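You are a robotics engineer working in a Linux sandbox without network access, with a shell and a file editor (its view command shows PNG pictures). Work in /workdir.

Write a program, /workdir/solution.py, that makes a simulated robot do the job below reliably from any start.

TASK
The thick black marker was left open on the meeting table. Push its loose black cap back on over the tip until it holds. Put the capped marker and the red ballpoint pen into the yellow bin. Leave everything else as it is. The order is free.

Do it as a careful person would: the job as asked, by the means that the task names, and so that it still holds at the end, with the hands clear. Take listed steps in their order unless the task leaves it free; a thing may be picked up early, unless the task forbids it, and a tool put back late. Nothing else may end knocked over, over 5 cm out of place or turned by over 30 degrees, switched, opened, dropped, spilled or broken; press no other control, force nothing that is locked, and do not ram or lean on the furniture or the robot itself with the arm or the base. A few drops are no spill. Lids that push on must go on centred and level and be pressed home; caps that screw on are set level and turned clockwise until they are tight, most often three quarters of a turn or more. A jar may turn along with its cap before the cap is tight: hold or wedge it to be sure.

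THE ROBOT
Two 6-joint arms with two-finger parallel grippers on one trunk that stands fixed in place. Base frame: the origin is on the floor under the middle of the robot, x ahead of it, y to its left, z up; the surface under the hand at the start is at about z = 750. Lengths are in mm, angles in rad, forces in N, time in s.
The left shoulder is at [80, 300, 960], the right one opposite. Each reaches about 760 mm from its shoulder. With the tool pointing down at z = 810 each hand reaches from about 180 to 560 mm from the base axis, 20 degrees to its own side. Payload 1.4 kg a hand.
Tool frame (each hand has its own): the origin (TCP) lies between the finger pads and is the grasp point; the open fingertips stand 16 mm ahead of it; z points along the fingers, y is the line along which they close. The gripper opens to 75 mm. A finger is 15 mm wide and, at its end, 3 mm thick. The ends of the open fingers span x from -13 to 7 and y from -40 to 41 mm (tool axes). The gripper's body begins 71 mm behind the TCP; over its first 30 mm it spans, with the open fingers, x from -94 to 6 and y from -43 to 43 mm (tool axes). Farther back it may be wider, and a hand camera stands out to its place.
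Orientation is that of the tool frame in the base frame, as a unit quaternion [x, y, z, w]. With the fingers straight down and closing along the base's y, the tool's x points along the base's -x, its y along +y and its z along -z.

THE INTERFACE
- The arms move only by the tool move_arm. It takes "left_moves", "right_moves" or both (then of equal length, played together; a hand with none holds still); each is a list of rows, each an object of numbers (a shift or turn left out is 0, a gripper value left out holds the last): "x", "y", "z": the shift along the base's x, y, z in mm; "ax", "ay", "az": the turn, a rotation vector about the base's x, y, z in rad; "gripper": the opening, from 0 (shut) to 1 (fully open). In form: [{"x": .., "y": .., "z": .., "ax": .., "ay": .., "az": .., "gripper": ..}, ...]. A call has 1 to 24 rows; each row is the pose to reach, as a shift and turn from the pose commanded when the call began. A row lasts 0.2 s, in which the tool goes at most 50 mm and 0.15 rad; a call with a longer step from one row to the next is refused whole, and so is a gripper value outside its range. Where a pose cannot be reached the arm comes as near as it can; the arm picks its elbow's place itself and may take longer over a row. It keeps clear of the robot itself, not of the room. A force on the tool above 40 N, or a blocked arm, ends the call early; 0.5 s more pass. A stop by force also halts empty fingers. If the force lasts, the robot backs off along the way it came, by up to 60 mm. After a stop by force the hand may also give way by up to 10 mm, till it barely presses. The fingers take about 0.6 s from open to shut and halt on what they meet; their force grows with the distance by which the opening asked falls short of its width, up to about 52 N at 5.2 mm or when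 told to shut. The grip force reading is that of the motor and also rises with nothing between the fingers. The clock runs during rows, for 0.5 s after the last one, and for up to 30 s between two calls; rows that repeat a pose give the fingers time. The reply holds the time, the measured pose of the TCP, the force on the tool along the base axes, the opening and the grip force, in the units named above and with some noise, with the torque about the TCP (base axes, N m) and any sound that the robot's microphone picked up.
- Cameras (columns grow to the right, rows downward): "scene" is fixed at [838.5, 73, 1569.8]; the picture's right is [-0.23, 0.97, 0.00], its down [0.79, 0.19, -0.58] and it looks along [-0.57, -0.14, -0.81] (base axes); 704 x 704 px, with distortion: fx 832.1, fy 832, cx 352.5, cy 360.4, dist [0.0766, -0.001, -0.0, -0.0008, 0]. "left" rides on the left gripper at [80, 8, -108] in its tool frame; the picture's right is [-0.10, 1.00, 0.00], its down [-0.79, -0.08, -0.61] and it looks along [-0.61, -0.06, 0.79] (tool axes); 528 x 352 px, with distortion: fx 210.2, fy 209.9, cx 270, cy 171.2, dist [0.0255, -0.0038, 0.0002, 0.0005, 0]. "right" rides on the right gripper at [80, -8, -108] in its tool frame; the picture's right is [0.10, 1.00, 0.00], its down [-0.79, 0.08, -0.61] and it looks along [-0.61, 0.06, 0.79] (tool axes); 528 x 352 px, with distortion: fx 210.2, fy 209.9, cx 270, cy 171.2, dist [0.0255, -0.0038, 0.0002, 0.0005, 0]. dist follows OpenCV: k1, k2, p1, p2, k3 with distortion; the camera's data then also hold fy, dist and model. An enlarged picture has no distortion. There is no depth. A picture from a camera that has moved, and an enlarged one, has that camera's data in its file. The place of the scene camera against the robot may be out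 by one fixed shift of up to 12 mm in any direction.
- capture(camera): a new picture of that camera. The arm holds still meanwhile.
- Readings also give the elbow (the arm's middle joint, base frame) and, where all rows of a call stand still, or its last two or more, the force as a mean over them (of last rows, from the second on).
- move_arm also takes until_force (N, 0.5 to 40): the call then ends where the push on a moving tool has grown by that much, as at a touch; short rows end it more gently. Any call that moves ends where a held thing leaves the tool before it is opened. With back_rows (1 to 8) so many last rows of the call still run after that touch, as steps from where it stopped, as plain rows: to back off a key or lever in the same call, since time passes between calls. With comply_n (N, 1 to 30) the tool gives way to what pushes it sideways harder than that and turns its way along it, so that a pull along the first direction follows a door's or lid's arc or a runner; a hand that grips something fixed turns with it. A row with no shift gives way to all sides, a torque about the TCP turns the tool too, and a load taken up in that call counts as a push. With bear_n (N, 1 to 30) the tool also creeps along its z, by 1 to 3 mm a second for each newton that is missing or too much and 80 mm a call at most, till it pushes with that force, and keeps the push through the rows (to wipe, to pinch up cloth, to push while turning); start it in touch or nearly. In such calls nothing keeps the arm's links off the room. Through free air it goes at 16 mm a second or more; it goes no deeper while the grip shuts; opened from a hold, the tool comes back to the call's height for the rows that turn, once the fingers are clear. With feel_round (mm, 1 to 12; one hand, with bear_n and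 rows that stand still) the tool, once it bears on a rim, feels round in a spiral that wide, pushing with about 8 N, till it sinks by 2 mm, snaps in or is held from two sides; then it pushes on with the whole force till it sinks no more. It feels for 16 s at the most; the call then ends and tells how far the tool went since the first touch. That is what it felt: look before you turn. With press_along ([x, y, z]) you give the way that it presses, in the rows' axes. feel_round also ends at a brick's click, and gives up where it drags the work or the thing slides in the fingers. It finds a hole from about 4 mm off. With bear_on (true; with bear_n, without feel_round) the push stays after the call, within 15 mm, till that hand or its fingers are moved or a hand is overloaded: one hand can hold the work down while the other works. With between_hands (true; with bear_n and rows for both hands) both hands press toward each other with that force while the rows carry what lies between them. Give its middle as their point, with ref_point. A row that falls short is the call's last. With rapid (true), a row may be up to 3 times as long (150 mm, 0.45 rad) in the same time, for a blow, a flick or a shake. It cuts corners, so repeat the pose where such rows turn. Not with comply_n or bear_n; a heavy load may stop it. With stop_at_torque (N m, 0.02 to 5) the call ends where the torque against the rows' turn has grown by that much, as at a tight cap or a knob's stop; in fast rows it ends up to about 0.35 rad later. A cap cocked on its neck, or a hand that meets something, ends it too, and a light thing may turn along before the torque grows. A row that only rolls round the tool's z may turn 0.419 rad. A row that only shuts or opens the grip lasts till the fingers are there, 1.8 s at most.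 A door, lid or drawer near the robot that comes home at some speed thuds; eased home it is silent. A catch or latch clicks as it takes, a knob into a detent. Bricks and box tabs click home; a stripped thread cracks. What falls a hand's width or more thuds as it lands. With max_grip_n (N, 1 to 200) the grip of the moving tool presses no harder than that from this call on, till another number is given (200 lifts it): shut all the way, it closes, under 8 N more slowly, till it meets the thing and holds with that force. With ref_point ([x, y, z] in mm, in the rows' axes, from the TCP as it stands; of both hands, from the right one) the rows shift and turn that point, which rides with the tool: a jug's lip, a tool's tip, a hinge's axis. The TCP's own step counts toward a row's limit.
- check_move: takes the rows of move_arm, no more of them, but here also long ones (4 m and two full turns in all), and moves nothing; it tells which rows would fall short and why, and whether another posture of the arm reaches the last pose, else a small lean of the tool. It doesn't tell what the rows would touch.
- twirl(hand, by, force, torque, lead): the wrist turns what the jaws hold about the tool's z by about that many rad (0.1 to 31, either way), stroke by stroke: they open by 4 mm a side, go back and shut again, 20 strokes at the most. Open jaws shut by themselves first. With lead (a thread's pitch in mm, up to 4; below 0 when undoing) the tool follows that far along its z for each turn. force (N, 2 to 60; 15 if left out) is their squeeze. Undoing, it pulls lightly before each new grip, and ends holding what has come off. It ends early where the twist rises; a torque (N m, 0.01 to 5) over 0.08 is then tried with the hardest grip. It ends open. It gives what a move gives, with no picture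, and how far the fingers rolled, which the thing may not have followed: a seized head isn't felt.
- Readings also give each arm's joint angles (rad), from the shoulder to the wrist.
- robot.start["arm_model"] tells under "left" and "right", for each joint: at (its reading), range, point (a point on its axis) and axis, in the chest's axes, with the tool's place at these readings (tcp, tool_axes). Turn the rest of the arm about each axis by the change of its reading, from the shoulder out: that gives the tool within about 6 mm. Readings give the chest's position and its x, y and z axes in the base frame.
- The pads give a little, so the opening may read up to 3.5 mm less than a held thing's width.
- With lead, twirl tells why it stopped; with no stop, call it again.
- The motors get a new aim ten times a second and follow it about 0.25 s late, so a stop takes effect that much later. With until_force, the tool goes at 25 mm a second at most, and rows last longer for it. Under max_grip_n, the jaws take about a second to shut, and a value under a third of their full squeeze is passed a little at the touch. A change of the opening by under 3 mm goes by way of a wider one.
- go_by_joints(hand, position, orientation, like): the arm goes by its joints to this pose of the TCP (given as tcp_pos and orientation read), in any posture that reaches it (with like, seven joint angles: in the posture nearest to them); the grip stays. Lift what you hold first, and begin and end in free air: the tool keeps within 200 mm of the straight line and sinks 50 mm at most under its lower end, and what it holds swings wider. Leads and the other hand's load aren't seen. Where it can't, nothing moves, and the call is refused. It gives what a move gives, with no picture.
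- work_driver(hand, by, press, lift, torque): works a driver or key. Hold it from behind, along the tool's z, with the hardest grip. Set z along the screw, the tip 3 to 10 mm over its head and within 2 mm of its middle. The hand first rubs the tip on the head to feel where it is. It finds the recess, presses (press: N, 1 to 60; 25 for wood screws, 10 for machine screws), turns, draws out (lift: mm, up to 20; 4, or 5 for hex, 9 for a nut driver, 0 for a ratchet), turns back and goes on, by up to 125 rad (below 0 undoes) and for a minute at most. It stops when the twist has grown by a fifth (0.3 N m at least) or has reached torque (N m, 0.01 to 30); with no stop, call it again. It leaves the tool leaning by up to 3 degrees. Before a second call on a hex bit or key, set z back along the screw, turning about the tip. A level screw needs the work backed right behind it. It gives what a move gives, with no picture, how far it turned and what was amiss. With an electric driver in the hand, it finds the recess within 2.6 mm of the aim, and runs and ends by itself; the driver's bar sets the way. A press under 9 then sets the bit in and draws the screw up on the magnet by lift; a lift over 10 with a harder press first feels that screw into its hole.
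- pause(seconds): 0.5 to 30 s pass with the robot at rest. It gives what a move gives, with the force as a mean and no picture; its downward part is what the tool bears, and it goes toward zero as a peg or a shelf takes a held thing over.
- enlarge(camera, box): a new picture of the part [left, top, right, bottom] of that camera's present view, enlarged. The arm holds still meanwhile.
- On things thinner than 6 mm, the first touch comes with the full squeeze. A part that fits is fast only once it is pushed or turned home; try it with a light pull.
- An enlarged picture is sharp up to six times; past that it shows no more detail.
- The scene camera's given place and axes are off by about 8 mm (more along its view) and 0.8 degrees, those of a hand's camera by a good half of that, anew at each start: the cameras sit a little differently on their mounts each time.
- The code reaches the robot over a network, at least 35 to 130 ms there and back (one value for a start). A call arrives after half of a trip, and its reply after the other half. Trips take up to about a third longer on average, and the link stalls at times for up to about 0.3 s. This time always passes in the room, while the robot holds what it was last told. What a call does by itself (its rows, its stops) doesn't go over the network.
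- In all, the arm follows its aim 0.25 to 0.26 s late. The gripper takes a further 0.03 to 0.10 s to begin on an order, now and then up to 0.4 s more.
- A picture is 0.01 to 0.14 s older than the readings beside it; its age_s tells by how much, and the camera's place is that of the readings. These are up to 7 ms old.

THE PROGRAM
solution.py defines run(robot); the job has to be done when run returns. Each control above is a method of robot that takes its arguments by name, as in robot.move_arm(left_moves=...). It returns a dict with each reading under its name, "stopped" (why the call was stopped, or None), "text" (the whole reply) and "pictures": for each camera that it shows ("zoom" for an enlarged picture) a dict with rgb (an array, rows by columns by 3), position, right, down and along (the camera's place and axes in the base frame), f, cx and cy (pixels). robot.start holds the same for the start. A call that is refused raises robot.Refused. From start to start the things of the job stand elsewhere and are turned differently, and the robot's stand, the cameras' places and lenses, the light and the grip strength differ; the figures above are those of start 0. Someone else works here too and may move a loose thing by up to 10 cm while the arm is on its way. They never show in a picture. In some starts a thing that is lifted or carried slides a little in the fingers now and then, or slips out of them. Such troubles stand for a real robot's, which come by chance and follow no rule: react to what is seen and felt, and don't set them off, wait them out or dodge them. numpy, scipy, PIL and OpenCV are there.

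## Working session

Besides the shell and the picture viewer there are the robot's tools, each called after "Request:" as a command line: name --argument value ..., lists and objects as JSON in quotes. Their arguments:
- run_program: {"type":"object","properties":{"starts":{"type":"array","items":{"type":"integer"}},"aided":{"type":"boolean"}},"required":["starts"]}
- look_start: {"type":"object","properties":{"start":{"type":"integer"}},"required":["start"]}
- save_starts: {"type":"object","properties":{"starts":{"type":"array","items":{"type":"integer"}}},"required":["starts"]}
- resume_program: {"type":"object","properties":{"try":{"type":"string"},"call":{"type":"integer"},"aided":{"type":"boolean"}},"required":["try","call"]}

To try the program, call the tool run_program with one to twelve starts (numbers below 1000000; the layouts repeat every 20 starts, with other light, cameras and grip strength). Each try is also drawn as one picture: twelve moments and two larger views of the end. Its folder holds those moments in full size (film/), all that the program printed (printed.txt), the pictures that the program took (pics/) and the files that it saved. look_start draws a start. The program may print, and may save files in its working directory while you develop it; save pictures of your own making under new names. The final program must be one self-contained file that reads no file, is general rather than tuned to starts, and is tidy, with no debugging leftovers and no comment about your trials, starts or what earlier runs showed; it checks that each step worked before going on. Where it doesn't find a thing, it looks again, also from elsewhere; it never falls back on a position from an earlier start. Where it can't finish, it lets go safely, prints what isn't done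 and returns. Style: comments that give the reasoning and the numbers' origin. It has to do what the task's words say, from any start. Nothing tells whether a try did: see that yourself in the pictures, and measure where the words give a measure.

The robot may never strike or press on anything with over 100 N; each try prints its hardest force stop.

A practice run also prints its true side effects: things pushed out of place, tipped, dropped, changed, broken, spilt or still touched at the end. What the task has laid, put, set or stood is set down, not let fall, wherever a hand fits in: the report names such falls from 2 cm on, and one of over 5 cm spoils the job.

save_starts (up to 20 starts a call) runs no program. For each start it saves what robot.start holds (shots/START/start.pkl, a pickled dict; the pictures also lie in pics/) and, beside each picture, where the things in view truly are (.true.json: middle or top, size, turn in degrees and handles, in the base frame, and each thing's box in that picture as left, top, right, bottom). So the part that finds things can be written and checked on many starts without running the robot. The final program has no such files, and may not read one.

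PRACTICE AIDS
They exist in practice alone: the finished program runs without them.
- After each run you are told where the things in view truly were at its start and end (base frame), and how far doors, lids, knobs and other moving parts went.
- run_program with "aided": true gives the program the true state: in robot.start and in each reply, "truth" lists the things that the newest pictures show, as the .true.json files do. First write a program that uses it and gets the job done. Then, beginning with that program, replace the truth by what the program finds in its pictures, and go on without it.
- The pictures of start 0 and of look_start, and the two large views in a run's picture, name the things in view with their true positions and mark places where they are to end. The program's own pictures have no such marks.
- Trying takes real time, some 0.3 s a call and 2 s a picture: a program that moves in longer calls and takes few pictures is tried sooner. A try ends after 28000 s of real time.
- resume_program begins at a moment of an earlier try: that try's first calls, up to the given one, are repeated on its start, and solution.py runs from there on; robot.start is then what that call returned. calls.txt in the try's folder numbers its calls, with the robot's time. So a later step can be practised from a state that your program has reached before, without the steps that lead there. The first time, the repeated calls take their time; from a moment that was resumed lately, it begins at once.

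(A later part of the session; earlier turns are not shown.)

```bash
cd /workdir && wc -l src/*.py && cat src/80_job.py
```

```text
  138 src/10_geometry.py
   85 src/20_shapes.py
  266 src/30_vision.py
  173 src/35_search.py
  117 src/40_arms.py
  288 src/50_rig.py
  264 src/60_plans.py
  162 src/70_join.py
  423 src/80_job.py
 1916 total


# ---------------------------------------------------------------- the job

SURE = 0.8  # score of a thing's outline from close by; what only looks like it stays under this
PATIENCE = 15  # setbacks after which a step is given up
# Places to look at when the scene camera does not show a thing; each look covers about 250 mm.
SEARCH = [np.array([x, y, TABLE]) for x, y in ((350, 0), (350, 200), (350, -200), (260, 100), (260, -100),
                                               (520, 220), (520, -260), (320, 400), (320, -400), (560, 0),
                                               (500, 430), (500, -430))]


def ends_of(shape, pose):
    return pose(np.outer(shape.ends, X))


def end_for_end(shape, pose):
    return pose * Pose(sum(shape.ends) * X, turn(np.pi * Z))


class Job(Rig):
    def __init__(self, robot):
        super().__init__(robot)
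        self.pen, self.marker, self.cap = Item("pen", PEN), Item("marker", MARKER), Item("cap", CAP)
        self.bin_is_known = self.bin_is_drawn = False
        self.bin_in_scene = None
        self.clutter = None
        self.put_in = []  # what has been seen lying in the bin
        self.outlooks, self.meetings = [], []  # where cameras have looked from and hands have met
        self.misses = 0  # tries to put the cap on since it was taken up

    def holder_of(self, item):
        return next((hand for hand in self.hands if hand.item is item), None)

    def go(self, hand, goal, gap=None):
        self.park(self.other(hand))
        self.travel(hand, goal, gap)

    def overlook(self, place, distance=110.0, slant=0.0):
        """Bring a hand's camera over a place. Gives that hand, or None if neither can get there."""
        choice = outlook(self, place, distance, slant, self.outlooks[-4:])
        if choice is None:
            return None
        hand, pose = choice
        self.outlooks.append((pose * hand.mount).p)
        self.go(hand, pose, None if hand.item else OPEN)
        return hand

    # ---- the bin

    def find_bin(self):
        """The scene camera places the bin to about 40 mm only; a hand's camera then looks from close by."""
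        for hand in self.hands:
            self.park(hand)
        scene = self.look_at_table()
        guesses = spot_bin(scene, 0.25)
        for place in SEARCH:
            guesses = guesses or spot_bin(self.look_at_table(self.overlook(place + 150 * X, 260)), 0.5)
        if not guesses:
            raise Setback("the bin is not to be seen")
        self.bin = guesses[0]
        hand = self.overlook(self.bin.p + 60 * Z, 190)
        # With one end hidden by an arm, the bin could be either way round.
        if not (hand and self.measure_bin(hand, guesses + [end_for_end(BIN, self.bin)], 45)):
            raise Setback("the bin is not where it seemed to be")
        found = fit_bin(scene, self.bin, 45)
        self.bin_in_scene = found and found.seeming
        if found:
            self.park(hand)
            self.check_bin()
            # Both cameras have seen it in one place, so the scene camera can be made to agree with the hands.
            self.scene = self.scene.shifted(self.bin.p - found.seeming.p)
            scene.position = scene.pivot = self.scene.p
            self.bin_in_scene = Pose(self.bin.p, found.seeming.R)
        if self.clutter is None:
            self.clutter = spot_clutter(scene)
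        self.bin_is_known = True

    def measure_bin(self, hand, guesses, slack):
        """Where the bin lies as this hand has it. The bin stands level, so a lean that shows is the hand's."""
        view = self.look_at_table(hand)
        found = best_fit(fit_bin(view, guess, slack, tilt)
                         for guess in guesses for tilt in {(0, 0), tuple(turn_vector(hand.tilt)[:2])})
        if found:
            self.bin, hand.tilt = found.pose, turn((*found.tilt, 0))
        return found is not None

    def check_bin(self):
        """Someone may have moved the bin since it was measured."""
        if self.bin_in_scene is None:
            return
        found = fit_on_table(self.look_at_table(), BIN, self.bin_in_scene, 12, 0.04, 4.0)
        if found and found.seen > 0.25 and (found.score < 0.5 or found.seeming.off(self.bin_in_scene)[0] > 12):
            self.bin_is_known, self.bin_in_scene = False, None
            raise Setback("the bin has been moved")

    def go_over_bin(self, hand, goal, gap=None):
        """Go to where the way to a goal in the bin begins, and measure the bin from there."""
        self.go(hand, goal.turned(hand.tilt, goal.p).shifted(way_out(goal, True)), gap)
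        self.check_bin()
        if hand.item:
            self.check_grasp(hand)
        if not self.measure_bin(hand, [self.bin], 30):
            self.bin_is_known = False
            raise Setback("the bin is no longer where it was")

    def go_into_bin(self, hand, goal):
        out, goal = way_out(goal, True), goal.turned(hand.tilt, goal.p)
        self.settle(hand, goal.shifted(out), within=4.0)
        self.send(hand, [goal.shifted(0.5 * out)], 20.0)
        self.touch_down(hand, goal)

    def draw_bin_from(self, item):
        """Make room at a thing that the bin has been put too close to: fingertips on its floor slide it away."""
        shift = way_for_bin(self.bin, item, self.clutter)
        hand, goal = footing_in_bin(self, shift, self.put_in)
        if hand.item:
            return self.lay_down(hand)
        inside = self.bin.inverse() * goal
        self.go_over_bin(hand, goal, LET_GO)
        self.go_into_bin(hand, self.bin * inside)
        self.bin_is_drawn, self.bin_is_known, self.bin_in_scene = True, False, None
        # One order only: what friction holds back now, the soft arm makes up as it rises, and the bin goes along.
        self.move(hand, [{"z": 0}] * 4 + [row(hand.pose, pose) for pose in line(hand.pose, hand.pose.shifted(shift), 4.0)],
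                  bear_n=6, press_along=[0, 0, -1])
        self.bin = self.bin.shifted(shift)
        self.lift_off(hand, way_out(goal, True))
        item.failed.clear()
        self.find_bin()

    # ---- finding things

    def table_view(self, hand, item, place, at=None, margin=0.0):
        """A picture in which to look for the item near place: without the bin and the other things."""
        view = self.look_at_table(hand, at, margin)
        if place is not None and in_bin(place, self.bin):
            view.ground += BIN_FLOOR
            camera = self.bin.inverse()(view.position)
            view.hide([self.bin(wall) for outward, wall in BIN_WALLS if camera @ outward > (wall @ outward).min()], 2)
        elif at is None or sight_room(self.bin, at, view.position).min() < ENOUGH:  # else it is only a backdrop
            view.hide([self.bin(part) for part in BIN.parts], 3)
        if item is self.cap and self.marker.pose and not self.holder_of(self.marker):
            view.hide([self.marker.pose(part) for part in MARKER.parts + MARKER.blank], 6)
        return view

    def likely_places(self, item):
        """Where a thing was last, where the scene camera sees its like, and then all over."""
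        last = [item.pose.p * [1, 1, 0] + TABLE * Z] if item.pose else []
        yield from last
        for hand in self.hands:
            self.park(hand)
        self.check_bin()
        yield from [found.pose.p for found in spot(self.table_view(None, item, None), item.shape)[:3]
                    if found.score > 0.65]
        yield from sorted(SEARCH + [self.bin.p], key=lambda place: sum(np.linalg.norm(place - p) for p in last))

    def find(self, item):
        for hand in self.hands:  # a hand that has just let go of it is well placed
            if item.pose and not hand.item and np.linalg.norm(hand.pose.p - item.pose.p) < 190 \
                    and hand.pose.off(hand.home)[0] > 20 and self.confirm(hand, item, item.pose):
                return
        # From straight above, the standing cap shows only its shiny top; from 45 degrees it looks like a lying one.
        slant = rad(27) if item is self.cap else 0.0
        visited = []
        for place in self.likely_places(item):
            for _ in range(2):  # a second look follows up what the first shows farther off
                if place is None or sum(np.linalg.norm(place - before) < 40 for before in visited) > 1:
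                    break
                visited.append(place)
                hand, lead = self.overlook(place, slant=slant), None
                for found in spot(self.table_view(hand, item, place), item.shape)[:3] if hand else ():
                    if np.linalg.norm(found.pose.p - place) < 75:
                        if found.score > 0.6 and self.confirm(hand, item, found.pose):
                            return
                    elif lead is None and found.score > SURE - 0.05:
                        lead = found.pose.p
                place = lead
        item.pose = None
        raise Setback(f"the {item.name} is not to be found")

    def confirm(self, hand, item, guess):
        """An enlarged picture tells whether it is the thing, which way round it lies, and if the cap is still on."""
        view = self.table_view(hand, item, guess.p, ends_of(item.shape, guess), 30)
        near = spot(view, item.shape, (guess.p, 40))[:3]
        if not is_standing(guess):  # it may have rolled on to where a wall hides too much of it to be spotted
            near.append(fit_on_table(view, item.shape, guess, 24, 0.25, 3.0))
        guesses = [(found.pose, found.tilt) for found in near if found] + [(guess, (0, 0))]
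        guesses += [(end_for_end(item.shape, pose), tilt) for pose, tilt in guesses if not is_standing(pose)]
        fits = [fit_on_table(view, item.shape, pose, *((18, 0) if is_standing(pose) else (3, 0.04)), 1.5, 1, tilt)
                for pose, tilt in guesses]
        fits = [found for found in fits if found and found.seen > 0.55 and right_colour(view, item.shape, found)]

        def merit(found):
            # In doubt the cap stands, for fingers that take it so pass over a lying one and do no harm.
            # If it lies, it points the way that it did before.
            if is_standing(found.pose):
                return found.score + 0.05
            as_before = item is self.cap and item.pose and item.pose.off(found.pose)[0] < 40
            return found.score - 0.07 * bool(as_before and found.pose.axis @ item.pose.axis < 0)

        best = max(fits, key=merit, default=None)
        if best and item.shape is CAPPED:
            bare = fit_on_table(view, MARKER, best.pose, 6, 0.04, 1.5, tilt=best.tilt)
            if bare.seen > 0.9 and bare.score > max(best.score + 0.1, 0.92):  # the cone must truly show
                item.shape, item.pose = MARKER, bare.pose
                raise Setback("the cap has come off")
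        # In the bin, walls and neighbours spoil the outline, and nothing lies there that could be mistaken.
        if best is None or best.score < SURE - 0.2 * in_bin(best.pose.p, self.bin) - 0.08 * (item is self.cap):
            return False
        item.pose = best.pose
        return True

    def track(self, hand, item, slack, last=None):
        """Look again at a thing that the hand is coming down on."""
        view = self.table_view(hand, item, item.pose.p, ends_of(item.shape, item.pose), slack + 14)
        swing = 0 if is_standing(item.pose) else slack / 150
        found = fit_on_table(view, item.shape, item.pose, slack, swing, 1.0 + slack / 12,
                             tilt=last.tilt if last else (0, 0))
        # Seen end-on, shiny plastic scores as little as 0.55; bare table scores the more, the wider the search.
        if found is None or found.score < 0.4 + slack / 135 or found.seen < 0.25:
            raise Setback(f"the {item.name} is no longer where it was")
        item.pose = found.pose
        return found

    # ---- taking up and setting down

    def pick(self, item, option):
        hand, standing, inside = option.hand, is_standing(item.pose), in_bin(item.pose.p, self.bin)

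        def goal(share=0.0):
            tool = item.pose * option.grasp.inverse()
            return tool.shifted(share * way_out(tool, inside))

        def cramped():
            return option_room(self, item, option, item.pose, inside)[0] < ENOUGH - 4

        self.go(hand, goal(1.0), 2 * item.shape.radius + SPREAD)
        self.check_bin()
        seen = self.track(hand, item, 35)  # the two hands' readings of one place differ by up to 30 mm
        # So the bin may only seem to be in the way; seen from the same pose, it has the same error as the thing.
        if cramped() and (not self.measure_bin(hand, [self.bin], 30) or cramped()):
            raise Setback(f"the hand has no room at the {item.name}")
        # A last look from just over the thing: 24 mm is the height of the marker, or of the cap's held half.
        self.settle(hand, goal((34 if standing else 24) / way_out(hand.pose, inside)[2]), within=3.0)
        seen = self.track(hand, item, 10, seen)
        if standing:
            self.settle(hand, goal(), within=2.0, step=8.0)
            seen = self.track(hand, item, 6, seen)
            self.settle(hand, goal(), within=2.0, step=8.0)
        else:
            self.touch_down(hand, goal())
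        grasp = hand.pose.inverse() * seen.seeming
        self.shut(hand)
        # The pads give, so the opening reads up to 3.5 mm less than the width; a clip adds 4 mm.
        if not -3.5 < hand.gap - 2 * item.shape.radius < 5:
            raise Setback(f"the fingers did not close on the {item.name}")
        # Closing centres the thing between the pads.
        pad = PAD - across(PAD - grasp.p, grasp.axis)
        hand.item = item
        hand.grasp = grasp.turned(turn_onto(grasp.axis, unit(grasp.axis * [1, 0, 1])), pad).shifted(-pad[1] * Y)
        self.clutter = self.clutter[cdist(self.clutter, body_of(item)).min(1) > 35]
        self.send(hand, [hand.pose.shifted(way_out(hand.pose, inside))], 12.0)
        self.check_grasp(hand)

    def let_go(self, hand, out):
        """Open a little and leave by the shift out."""
        item, hand.item = hand.item, None
        pose = hand.held
        heading = heading_of(pose.R[:, 1] if is_standing(pose) else pose.axis)
        ground = TABLE + BIN_FLOOR * in_bin(pose.p, self.bin)
        item.pose = resting(item.shape, *pose.p[:2], heading, is_standing(pose), ground)
        self.grip(hand, hand.gap + LET_GO)
        self.lift_off(hand, out)

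    def lay_down(self, hand, options=()):
        """Set what a hand holds on the table, so that one of the options can take it up again."""
        lying = [body_of(each) for each in (self.pen, self.marker, self.cap) if each.pose and not self.holder_of(each)]
        pose = place_on_table(self, hand, np.vstack([self.clutter] + lying), options)
        goal = pose * hand.grasp.inverse()
        self.go(hand, goal.shifted(way_out(goal, False)))
        self.check_bin()
        self.check_grasp(hand)
        self.touch_down(hand, pose * hand.grasp.inverse())
        self.let_go(hand, way_out(goal, False))

    def fetch(self, item, wanted):
        """Take up a thing just found in one of the wanted grasps; if none suits how it lies, lay it otherwise."""
        option = best_option(self, item, wanted)
        free = [hand for hand in self.hands if not hand.item]
        taken = option or best_option(self, item, any_options(item, free)) or best_option(
            self, item, any_options(item, self.hands))
        # The hand is 86 mm wide, so a bin that is farther off than 60 mm is not what hinders it.
        crowded = bin_distance(body_of(item), self.bin, False).min() < 60 and not in_bin(item.pose.p, self.bin)
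        if crowded and (taken is None or len(item.failed) > 1) and not self.bin_is_drawn:
            return self.draw_bin_from(item)
        if taken is None:
            self.bin_is_known = False  # so that bin and thing are both measured anew, from elsewhere
            raise Setback(f"no hand can get at the {item.name}")
        if taken.hand.item:
            self.lay_down(taken.hand)
        item.failed.append(taken)  # till it has worked
        self.pick(item, taken)
        item.failed.pop()
        if option is None:
            self.lay_down(taken.hand, wanted)

    # ---- the steps of the job; each is called till its aim is reached

    def put_away(self, item):
        if not self.holder_of(item):
            self.find(item)
            if in_bin(item.pose.p, self.bin):
                self.put_in.append(item)
            else:
                self.fetch(item, binning_options(self, item, self.put_in))
            return
        hand = self.holder_of(item)
        pose, room = place_in_bin(self, hand, item, hand.grasp, self.put_in)
        if room < max(ENOUGH + 2 - 3 * item.regrasps, 2):
            options = binning_options(self, item, self.put_in)
            if max((each.limit for each in options), default=0) > room + 3 or room < 2:
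                item.regrasps += 1
                return self.lay_down(hand, options)
        inside = self.bin.inverse() * pose
        self.go_over_bin(hand, pose * hand.grasp.inverse())
        goal = self.bin * inside * hand.grasp.inverse()
        if work_room(self, hand, goal, hand.gap + LET_GO, hand.load, True)[0] < min(room - 2, ENOUGH):
            return  # bin, hand or grasp are not as planned for
        self.go_into_bin(hand, goal)
        self.let_go(hand, way_out(goal, True))

    def put_cap_on(self):
        holder, capper = self.holder_of(self.marker), self.holder_of(self.cap)
        if not holder:
            self.find(self.marker)
            hand = self.other(capper) if capper else self.hands[int(self.marker.pose.p[1] < 0)]
            return self.fetch(self.marker, joining_options(self.marker, hand))
        if not capper:
            self.misses = 0
            self.find(self.cap)
            return self.fetch(self.cap, joining_options(self.cap, self.other(holder)))
        for hand in (holder, capper):
            if hand.grasp.axis[0] < -0.7:  # nib or mouth points away from the hand's camera
                return self.lay_down(hand, joining_options(hand.item, hand))
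        if self.misses >= 3:  # perhaps the cap sits badly in the fingers
            return self.lay_down(capper, joining_options(self.cap, capper))
        self.misses += 1  # till it has worked
        frame, hold, bring = meeting_pose(self, holder, capper, self.meetings)
        self.meetings.append(frame)
        self.go(holder, hold)
        self.settle(holder, hold, within=4.0)
        joining = Joining(self, holder, capper)
        self.travel(capper, stand_off(bring))
        self.check_grasp(holder)
        try:
            joining.line_up()
            if not (joining.push_home() and joining.holds()):
                raise Setback("the cap has not snapped on")
        except Setback:
            joining.withdraw(40 - joining.errors()[0])
            if joining.blocked and not is_standing(self.cap.pose):  # a lying cap's two ends look much alike
                capper.grasp = end_for_end(CAP, capper.grasp)
            raise
        capper.item = self.cap.pose = None
        self.marker.shape = CAPPED
        self.grip(capper, 45.0)
        joining.withdraw(50)
        self.park(capper)
        self.check_grasp(holder)

    def recover(self):
        """Bring hands that were at work back into free air."""
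        for hand in self.hands:
            if not hand.item and hand.gap < 25:
                self.grip(hand, 30.0)
            inside = self.bin is not None and in_bin(hand.pose.p, self.bin)
            height = TABLE + (150 if inside or not self.bin_is_known else 70) - hand.pose.p[2]
            if height > 20:
                out = way_out(hand.pose, inside)
                self.send(hand, [hand.pose.shifted(out * height / out[2])], 20.0)

    def open_steps(self):
        steps = {}
        if self.pen not in self.put_in:
            steps["the pen is not in the bin"] = lambda: self.put_away(self.pen)
        if self.marker.shape is MARKER:
            steps["the cap is not on the marker"] = self.put_cap_on
        elif self.marker not in self.put_in:
            steps["the marker is not in the bin"] = lambda: self.put_away(self.marker)
        return steps

    def attempt(self, action):
        try:
            action()
        # A fit on a poor picture can fail in its numbers; the hands must not be left holding things then.
        except (Setback, self.robot.Refused, ValueError, IndexError, cv2.error) as setback:
            print(f"Setback: {setback}.")
            return False
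        return True

    def take_stock(self):
        """What has to come before a step: hands in free air, and the bin's place known."""
        return self.attempt(self.recover) and (self.bin_is_known or self.attempt(self.find_bin))

    def work(self):
        tries, fine = collections.Counter(), False
        while steps := [(name, step) for name, step in self.open_steps().items() if tries[name] < PATIENCE]:
            name, step = steps[0]
            fine = (fine or self.take_stock()) and self.attempt(step)
            tries[name] += 0.4 if fine else 1  # so that a step which goes round in circles ends too
        for hand in self.hands * 3:  # what cannot be finished is laid down
            if hand.item:
                self.take_stock()
                self.attempt(lambda: hand.item and self.lay_down(hand))
        self.attempt(self.recover)
        for hand in self.hands:
            self.attempt(lambda: self.park(hand))
        for name in self.open_steps():
            print(f"Not done: {name}.")


def run(robot):
    Job(robot).work()
```

```bash
cd /workdir && cat src/60_plans.py
```

```text
# ---------------------------------------------------------------- choosing grasps and places

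SPREAD = 26.0  # how much wider than a thing the fingers come down on it
LET_GO = 14.0  # and how much wider they open to leave it
DRAW = 35.0  # how far the bin is slid if it has to be, once at the most; the job allows 50 mm
NOBODY = np.zeros((0, 3)), np.zeros(0)


class Option:
    """A way to hold a thing. limit is the clearance that it leaves later on, cost how unwelcome it is (mm)."""

    def __init__(self, hand, grasp, cost, limit=np.inf):
        self.hand, self.grasp, self.cost, self.limit = hand, grasp, cost, limit


def body_of(item):
    """Points along a thing where it was last seen."""
    return item.pose(thing_balls(item.shape)[:, :3])


def lying_grasp(shape, at, backward, lean):
    """A lying thing in tool axes, when the fingertips stand on the ground astride its place at."""
    R = hand_over(np.pi * backward, lean)
    return Pose(((at - R[0] @ PAD), 0, -(TIP_CORNERS @ R[2]).min() - shape.radius), R).inverse()


def standing_grasp(lean, roll):
    """The standing cap in tool axes: the pads cover its upper half, and 18 mm at its mouth stay in view."""
    return pose_along((PAD[0], 0, 13.5), (np.sin(lean), 0, np.cos(lean)), Y) * Pose(R=turn(roll * X))


def standing_options(hands, leans):
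    """A lean of about 20 degrees gives the hand's own camera a side view of what comes up to the cap's mouth."""
    return [Option(hand, standing_grasp(rad(lean), roll), abs(lean - 20) / 5 + 0.3 * max(lean - 30, 0))
            for hand in hands for lean in leans for roll in np.arange(24) * np.pi / 12]


def any_options(item, hands):
    if is_standing(item.pose):
        return standing_options(hands, (-30, -15, 0, 15, 30, 45))
    return [Option(hand, lying_grasp(item.shape, share * item.shape.ends[1], backward, rad(lean)),
                   abs(lean) / 10 + 8 * abs(share))
            for hand in hands for share in (0, -0.3, 0.3, -0.6, 0.6) for backward in (0, 1)
            for lean in (0, 15, 28, -15, -28)]


def joining_options(item, hand):
    """Grasps that leave nib or mouth free, on the side of the hand's camera and within its view."""
    if is_standing(item.pose):
        return standing_options([hand], (0, 10, 20, 30, 45))
    at = -5 if item.shape is CAP else SHOULDER - 19
    return [Option(hand, lying_grasp(item.shape, at, 0, rad(lean)), abs(lean - 22) / 3) for lean in (10, 16, 22, 28)]


def binning_options(rig, item, others):
    """Grasps with the clearance that each leaves in the bin. Held near its end, a thing adds to the arm's reach."""
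    options = []
    stations = (15, 38) if item.shape is PEN else (15, 35, 52)  # beyond 45 mm the pen is a cone
    for hand, at, lean in itertools.product(rig.hands, stations, rad([-35, -25, -15, 0, 15])):
        grasps = [lying_grasp(item.shape, -at, 1, lean)]
        if item.shape is PEN or at < SHOULDER - 10:  # squeezed by its clip, the cap can roll out of the pads
            grasps.append(lying_grasp(item.shape, at, 0, lean))
        limit = place_in_bin(rig, hand, item, grasps[0], others, 6)[1]
        options += [Option(hand, grasp, (at / 28) ** 2 + abs(lean) * 3, limit) for grasp in grasps]
    least = np.clip(max(each.limit for each in options) - 2, 0, ENOUGH)
    return [each for each in options if each.limit >= least]


def way_out(tools, inside):
    """The shift that takes a hand at work into free air: up from the table, or along itself out of the bin."""
    z = tools.R[..., 2]
    return 135 * z / np.minimum(z[..., 2:], -0.5) if inside else 55 * Z + 0 * z


def work_room(rig, hand, tools, gap, load, inside):
    """The clearance of a hand at work at these poses, and on its way there."""
    tools = Pose(tools.p.reshape(-1, 3), tools.R.reshape(-1, 3, 3))
    out = way_out(tools, inside)
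    room = 100 * np.minimum(hand.spare(tools), hand.spare(tools.shifted(out)))
    for share in (0, 0.3, 0.6, 0.85) if inside else (0, 1):
        fair = room > -12  # what is hopeless needs no closer look
        if fair.any():
            there = rig.room(hand, tools[fair].shifted(share * out[fair]), gap, load, low=True)
            room[fair] = np.minimum(room[fair], there)
    return room


def option_room(rig, item, option, poses, inside=False):
    """The clearance that an option leaves the hand, and its camera's line of sight."""
    tools = poses * option.grasp.inverse()
    room = work_room(rig, option.hand, tools, 2 * item.shape.radius + SPREAD, None, inside)
    return room if inside else np.minimum(room, sight_room(rig.bin, poses.p, (tools * option.hand.mount).p))


def option_merit(item, option, room):
    both = np.minimum(room, option.limit)
    likeness = sum(max(1 - 2 * each.grasp.off(option.grasp)[1], 0) for each in item.failed if each.hand is option.hand)
    # Where there is little clearance, each mm of it counts double.
    return (np.minimum(both, AMPLE) + np.minimum(both, 14) + 0.05 * np.minimum(room, 60) + 20 * (both >= ENOUGH)
            - option.cost - 10 * likeness)


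def best_option(rig, item, options):
    """The option that suits the item where it lies, or None if none leaves enough clearance."""
    rooms = [option_room(rig, item, each, item.pose, in_bin(item.pose.p, rig.bin))[0] for each in options]
    fair = [(option_merit(item, each, room) - 0.004 * np.linalg.norm(item.pose.p - each.hand.home.p), each)
            for each, room in zip(options, rooms) if room >= ENOUGH]
    return max(fair, key=lambda each: each[0])[1] if fair else None


def place_in_bin(rig, hand, item, grasp, others, rounds=14):
    """The best pose for a held thing on the bin's floor and the clearance there, by a narrowing random search."""
    shape = item.shape
    # The first thing goes to one side, so that the second finds room beside it.
    taken = np.vstack([body_of(each) for each in others] or [rig.bin([-9, 0, 8])])

    def rate(values):
        x, y, heading, tip, slope = values.T
        R = turn_about(Z, heading) @ turn_about(Y, slope) @ turn_about(X, tip)
        # One end meets the floor first, or, with the hand tipped sideways, one finger.
        fall = np.maximum(70 * np.abs(np.sin(slope)), 11 * np.abs(tip))
        poses = rig.bin * Pose(np.column_stack([x, y, BIN_FLOOR + shape.radius + fall]), R)
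        tools = poses * grasp.inverse()
        room = work_room(rig, hand, tools, 2 * shape.radius + LET_GO, (shape, grasp), True)
        apart = cdist(poses(thing_balls(shape)[:, :3]).reshape(-1, 3), taken).reshape(len(x), -1).min(1)
        effort = 0.01 * np.linalg.norm(tools.p - hand.pose.p, axis=1)
        effort += np.linalg.norm(turn_vector(tools.R @ hand.pose.R.T), axis=1)
        merit = np.minimum(room, 20) + 2 * np.minimum(room - ENOUGH, 0) + 0.15 * np.minimum(apart, 30) - effort
        # Coming down by under 20 mm still counts as being set down; more is only for a bin at the limit of reach.
        return poses, room, merit - 0.3 * fall - np.maximum(fall - 9, 0) - 10 * (fall > 15) - 100 * (fall > 30)

    random = np.random.default_rng(0)
    spread, bounds = np.array([50, 40, np.pi, 0.6, 0.2]), np.array([80, 62, np.inf, 0.9, 0.4])  # within the walls
    values = random.uniform(-1, 1, (400 * rounds, 5)) * spread
    for k in range(rounds):
        best = values[np.argsort(-rate(values)[2])[:25]]
        scatter = random.normal(size=(400, 5)) * np.minimum(spread, [50, 40, 1, 1, 1]) * 0.3 * 0.1 ** (k / rounds)
        values = np.clip(np.vstack([best, np.repeat(best, 16, 0) + scatter]), -bounds, bounds)
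    poses, room, merit = rate(values)
    return poses[merit.argmax()], room[merit.argmax()]


def way_for_bin(bin_pose, item, clutter):
    """The shift that takes the bin farthest from a thing without bringing it against another."""
    others = clutter[bin_distance(clutter, bin_pose, False) > 10]

    def merit(shift):
        there = bin_pose.shifted(shift)
        return bin_distance(body_of(item), there, False).min() + bin_distance(others, there, False).min(initial=5)

    return max(rotate(turn_about(Z, np.arange(24) * np.pi / 12), DRAW * X), key=merit)


def footing_in_bin(rig, shift, others):
    """A hand, and a pose with its fingertips on the bin's floor from which it can go on by shift."""
    x, y, heading, lean = lattice(span(60, 15), span(45, 15), np.arange(24) * np.pi / 12, rad(span(30, 15))).T
    R = hand_over(heading, lean)
    tools = rig.bin * Pose(np.column_stack([x, y, BIN_FLOOR - (R[:, 2] @ TIP_CORNERS.T).min(1)]), R)
    tips = tools(TIP_CORNERS.mean(0))
    apart = np.min([cdist(tips, body_of(each)).min(1) - 20 for each in others] + [AMPLE + 0 * x], 0)
    astray = np.linalg.norm((tips - rig.bin.p - shift)[:, :2], axis=1)  # drawn ahead of its middle, it runs straight
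    best = []
    for hand in rig.hands:
        room = np.min([work_room(rig, hand, tools, LET_GO, None, True), 100 * hand.spare(tools.shifted(shift)), apart], 0)
        merit = np.where(room < ENOUGH, -np.inf, room - 0.15 * astray - 10 * bool(hand.item))
        best.append((merit.max(), hand, tools[merit.argmax()]))
    merit, hand, pose = max(best, key=lambda each: each[0])
    if merit == -np.inf:
        raise Setback("no hand can draw the bin aside")
    return hand, pose


def place_on_table(rig, hand, clutter, options):
    """A free place on the table for what a hand holds, from which one of the options can take it."""
    item, standing = hand.item, is_standing(hand.item.pose)
    x, y, heading = lattice(np.arange(290, 470, 30), span(240, 40), np.arange(18) * np.pi / 9).T
    poses = resting(item.shape, x, y, heading, standing)
    body = poses(thing_balls(item.shape)[:, :3])
    free = np.minimum(bin_distance(body, rig.bin, False) - 15, box_distance(body * [1, 1, 0], PLATE * [1, 1, 0]) - 30)
    free = np.minimum(free, cdist(body.reshape(-1, 3), clutter).min(1, initial=99).reshape(free.shape)).min(1)
    poses, free = poses[free > 20], free[free > 20]
    if not len(free):
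        raise Setback(f"there is no free place for the {item.name}")
    tools = poses * hand.grasp.inverse()
    room = work_room(rig, hand, tools, 2 * item.shape.radius + LET_GO, None, False)
    merit = np.minimum(room, AMPLE + 10) + 100 * (room >= ENOUGH) + 0.4 * np.minimum(free, 60)
    if options:  # the thing will not land quite as planned, so ask for some clearance more
        merit += 2 * np.max([option_merit(item, each, option_room(rig, item, each, poses) - 12) for each in options], 0)
    merit -= 0.04 * np.linalg.norm(tools.p - hand.pose.p, axis=1) + rig.random.uniform(0, 3, len(merit))
    return poses[np.argmax(merit - 2 * np.linalg.norm(turn_vector(tools.R @ hand.pose.R.T), axis=1))]


def outlook(rig, place, distance, slant, shunned):
    """The hand and pose from which a place is seen over the fingertips, about slant rad from straight above.

    Glare and shadows change with the camera's place, so it keeps away from where it has just been.
    """
    heading, lean, more = lattice(np.arange(24) * np.pi / 12, rad([-12, 0, 15, 30, 42]), (0, 50, 100, 160)).T
    R = hand_over(heading, lean)
    tools = Pose(place - rotate(R, np.column_stack([0 * more + 20, 0 * more, distance + more])), R)
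    best = []
    for hand in rig.hands:
        sight = (tools * hand.mount).p - place
        room = rig.room(hand, tools, OPEN, hand.load)
        merit = (np.minimum(room, AMPLE + 10) - 25 * np.abs(np.arccos(unit(sight)[:, 2]) - slant) - 0.05 * more
                 - 0.01 * np.linalg.norm(tools.p - hand.home.p, axis=1) - 25 * bool(hand.item)
                 - 2 * np.linalg.norm(turn_vector(R @ hand.pose.R.T), axis=1) + rig.random.uniform(0, 3, len(more)))
        for before in shunned:
            merit -= 10 * (np.linalg.norm(place + sight - before, axis=1) < 90)
        if rig.bin:
            merit += 0.4 * np.minimum(sight_room(rig.bin, place, place + sight), 40)
        merit[room < ENOUGH + 7] = -np.inf
        best.append((merit.max(), hand, tools[merit.argmax()]))
    merit, hand, pose = max(best, key=lambda each: each[0])
    return (hand, pose) if merit > -np.inf else None


def stand_off(tool):
    """A hand drawn back along its fingers keeps in view what lay between them."""
    return tool.shifted(-70 * tool.R[:, 2])


def meeting_pose(rig, holder, capper, shunned):
    """Poses of the two tools in which nib and mouth face each other, 35 mm short of the seat.

    Each camera is exact only across the plane that holds it and its own hand's part, so the two planes
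    must be about square to each other. Both cameras need the table behind the black parts.
    """
    x, y, z, heading, slope = lattice((290, 330, 370), span(120, 60), (850, 880, 915, 960),
                                      -SIDE[holder.name] * np.pi / 2 + span(1.2, 0.3), rad([-10, 5, 20, 35, 50])).T
    frames = Pose(np.column_stack([x, y, z]), turn_about(Z, heading) @ turn_about(Y, -slope))
    rolls = Pose(R=turn_about(X, np.arange(18) * np.pi / 9))
    tools, merits, planes = [], [], []
    for hand, seat in ((holder, Pose(-NIB * X)), (capper, Pose(MOUTH * X, turn(np.pi * Z)))):
        around = rolls * seat * hand.grasp.inverse()
        poses = frames[:, None] * around
        sight = unit(frames.p[:, None] - (poses * hand.mount).p)
        behind = frames.p[:, None] + sight * ((z - TABLE)[:, None] / np.maximum(-sight[..., 2], 0.01))[..., None]
        merit = (-0.3 * np.maximum(270 - behind[..., 0], 0) - 40 * np.maximum(sight[..., 2] + 0.6, 0)
                 - 0.1 * np.maximum(np.linalg.norm(behind - (380, 0, TABLE), axis=-1) - 250, 0))
        spare = hand.arm.solve(poses)[1]
        fair = (spare > 0.15) & (merit > -40)
        room = rig.room(hand, poses[fair], hand.gap, hand.load, other=NOBODY)
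        merit[fair] += np.minimum(room, AMPLE + 5) + 10 * np.minimum(spare[fair], 0.6) - 100 * (room < ENOUGH + 7)
        if hand is capper:  # it has to make up for both hands' errors, which takes it up to 50 mm off the plan
            merit[fair] += 0.6 * np.minimum(room, 65)
        tools.append(poses)
        merits.append(np.where(fair, merit, -np.inf))
        planes.append(unit((around * hand.mount).p[:, 1:]))
    askew = np.abs(planes[0] @ planes[1].T)
    merit = merits[0][:, :, None] + merits[1][:, None] - np.where(askew < 0.45, 15 * askew, np.inf)
    merit -= 0.06 * (z - TABLE)[:, None, None]  # what slips should not fall far
    for frame in shunned:
        merit -= 15 * (np.linalg.norm(frames.p + 100 * frames.axis - frame(100 * X), axis=1) < 70)[:, None, None]
    for best in np.argsort(-merit, axis=None)[:300]:
        n, i, j = np.unravel_index(best, merit.shape)
        other = holder.balls(tools[0][n, i], holder.gap, None)[:2]
        bring = tools[1][n, j]
        way = stack([bring.shifted(-35 * frames.axis[n]), bring, stand_off(bring)])
        if merit[n, i, j] > -100 and rig.room(capper, way, 45.0, other=other).min() > ENOUGH:
            return frames[n], tools[0][n, i], bring
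    raise Setback("the hands cannot meet")
```

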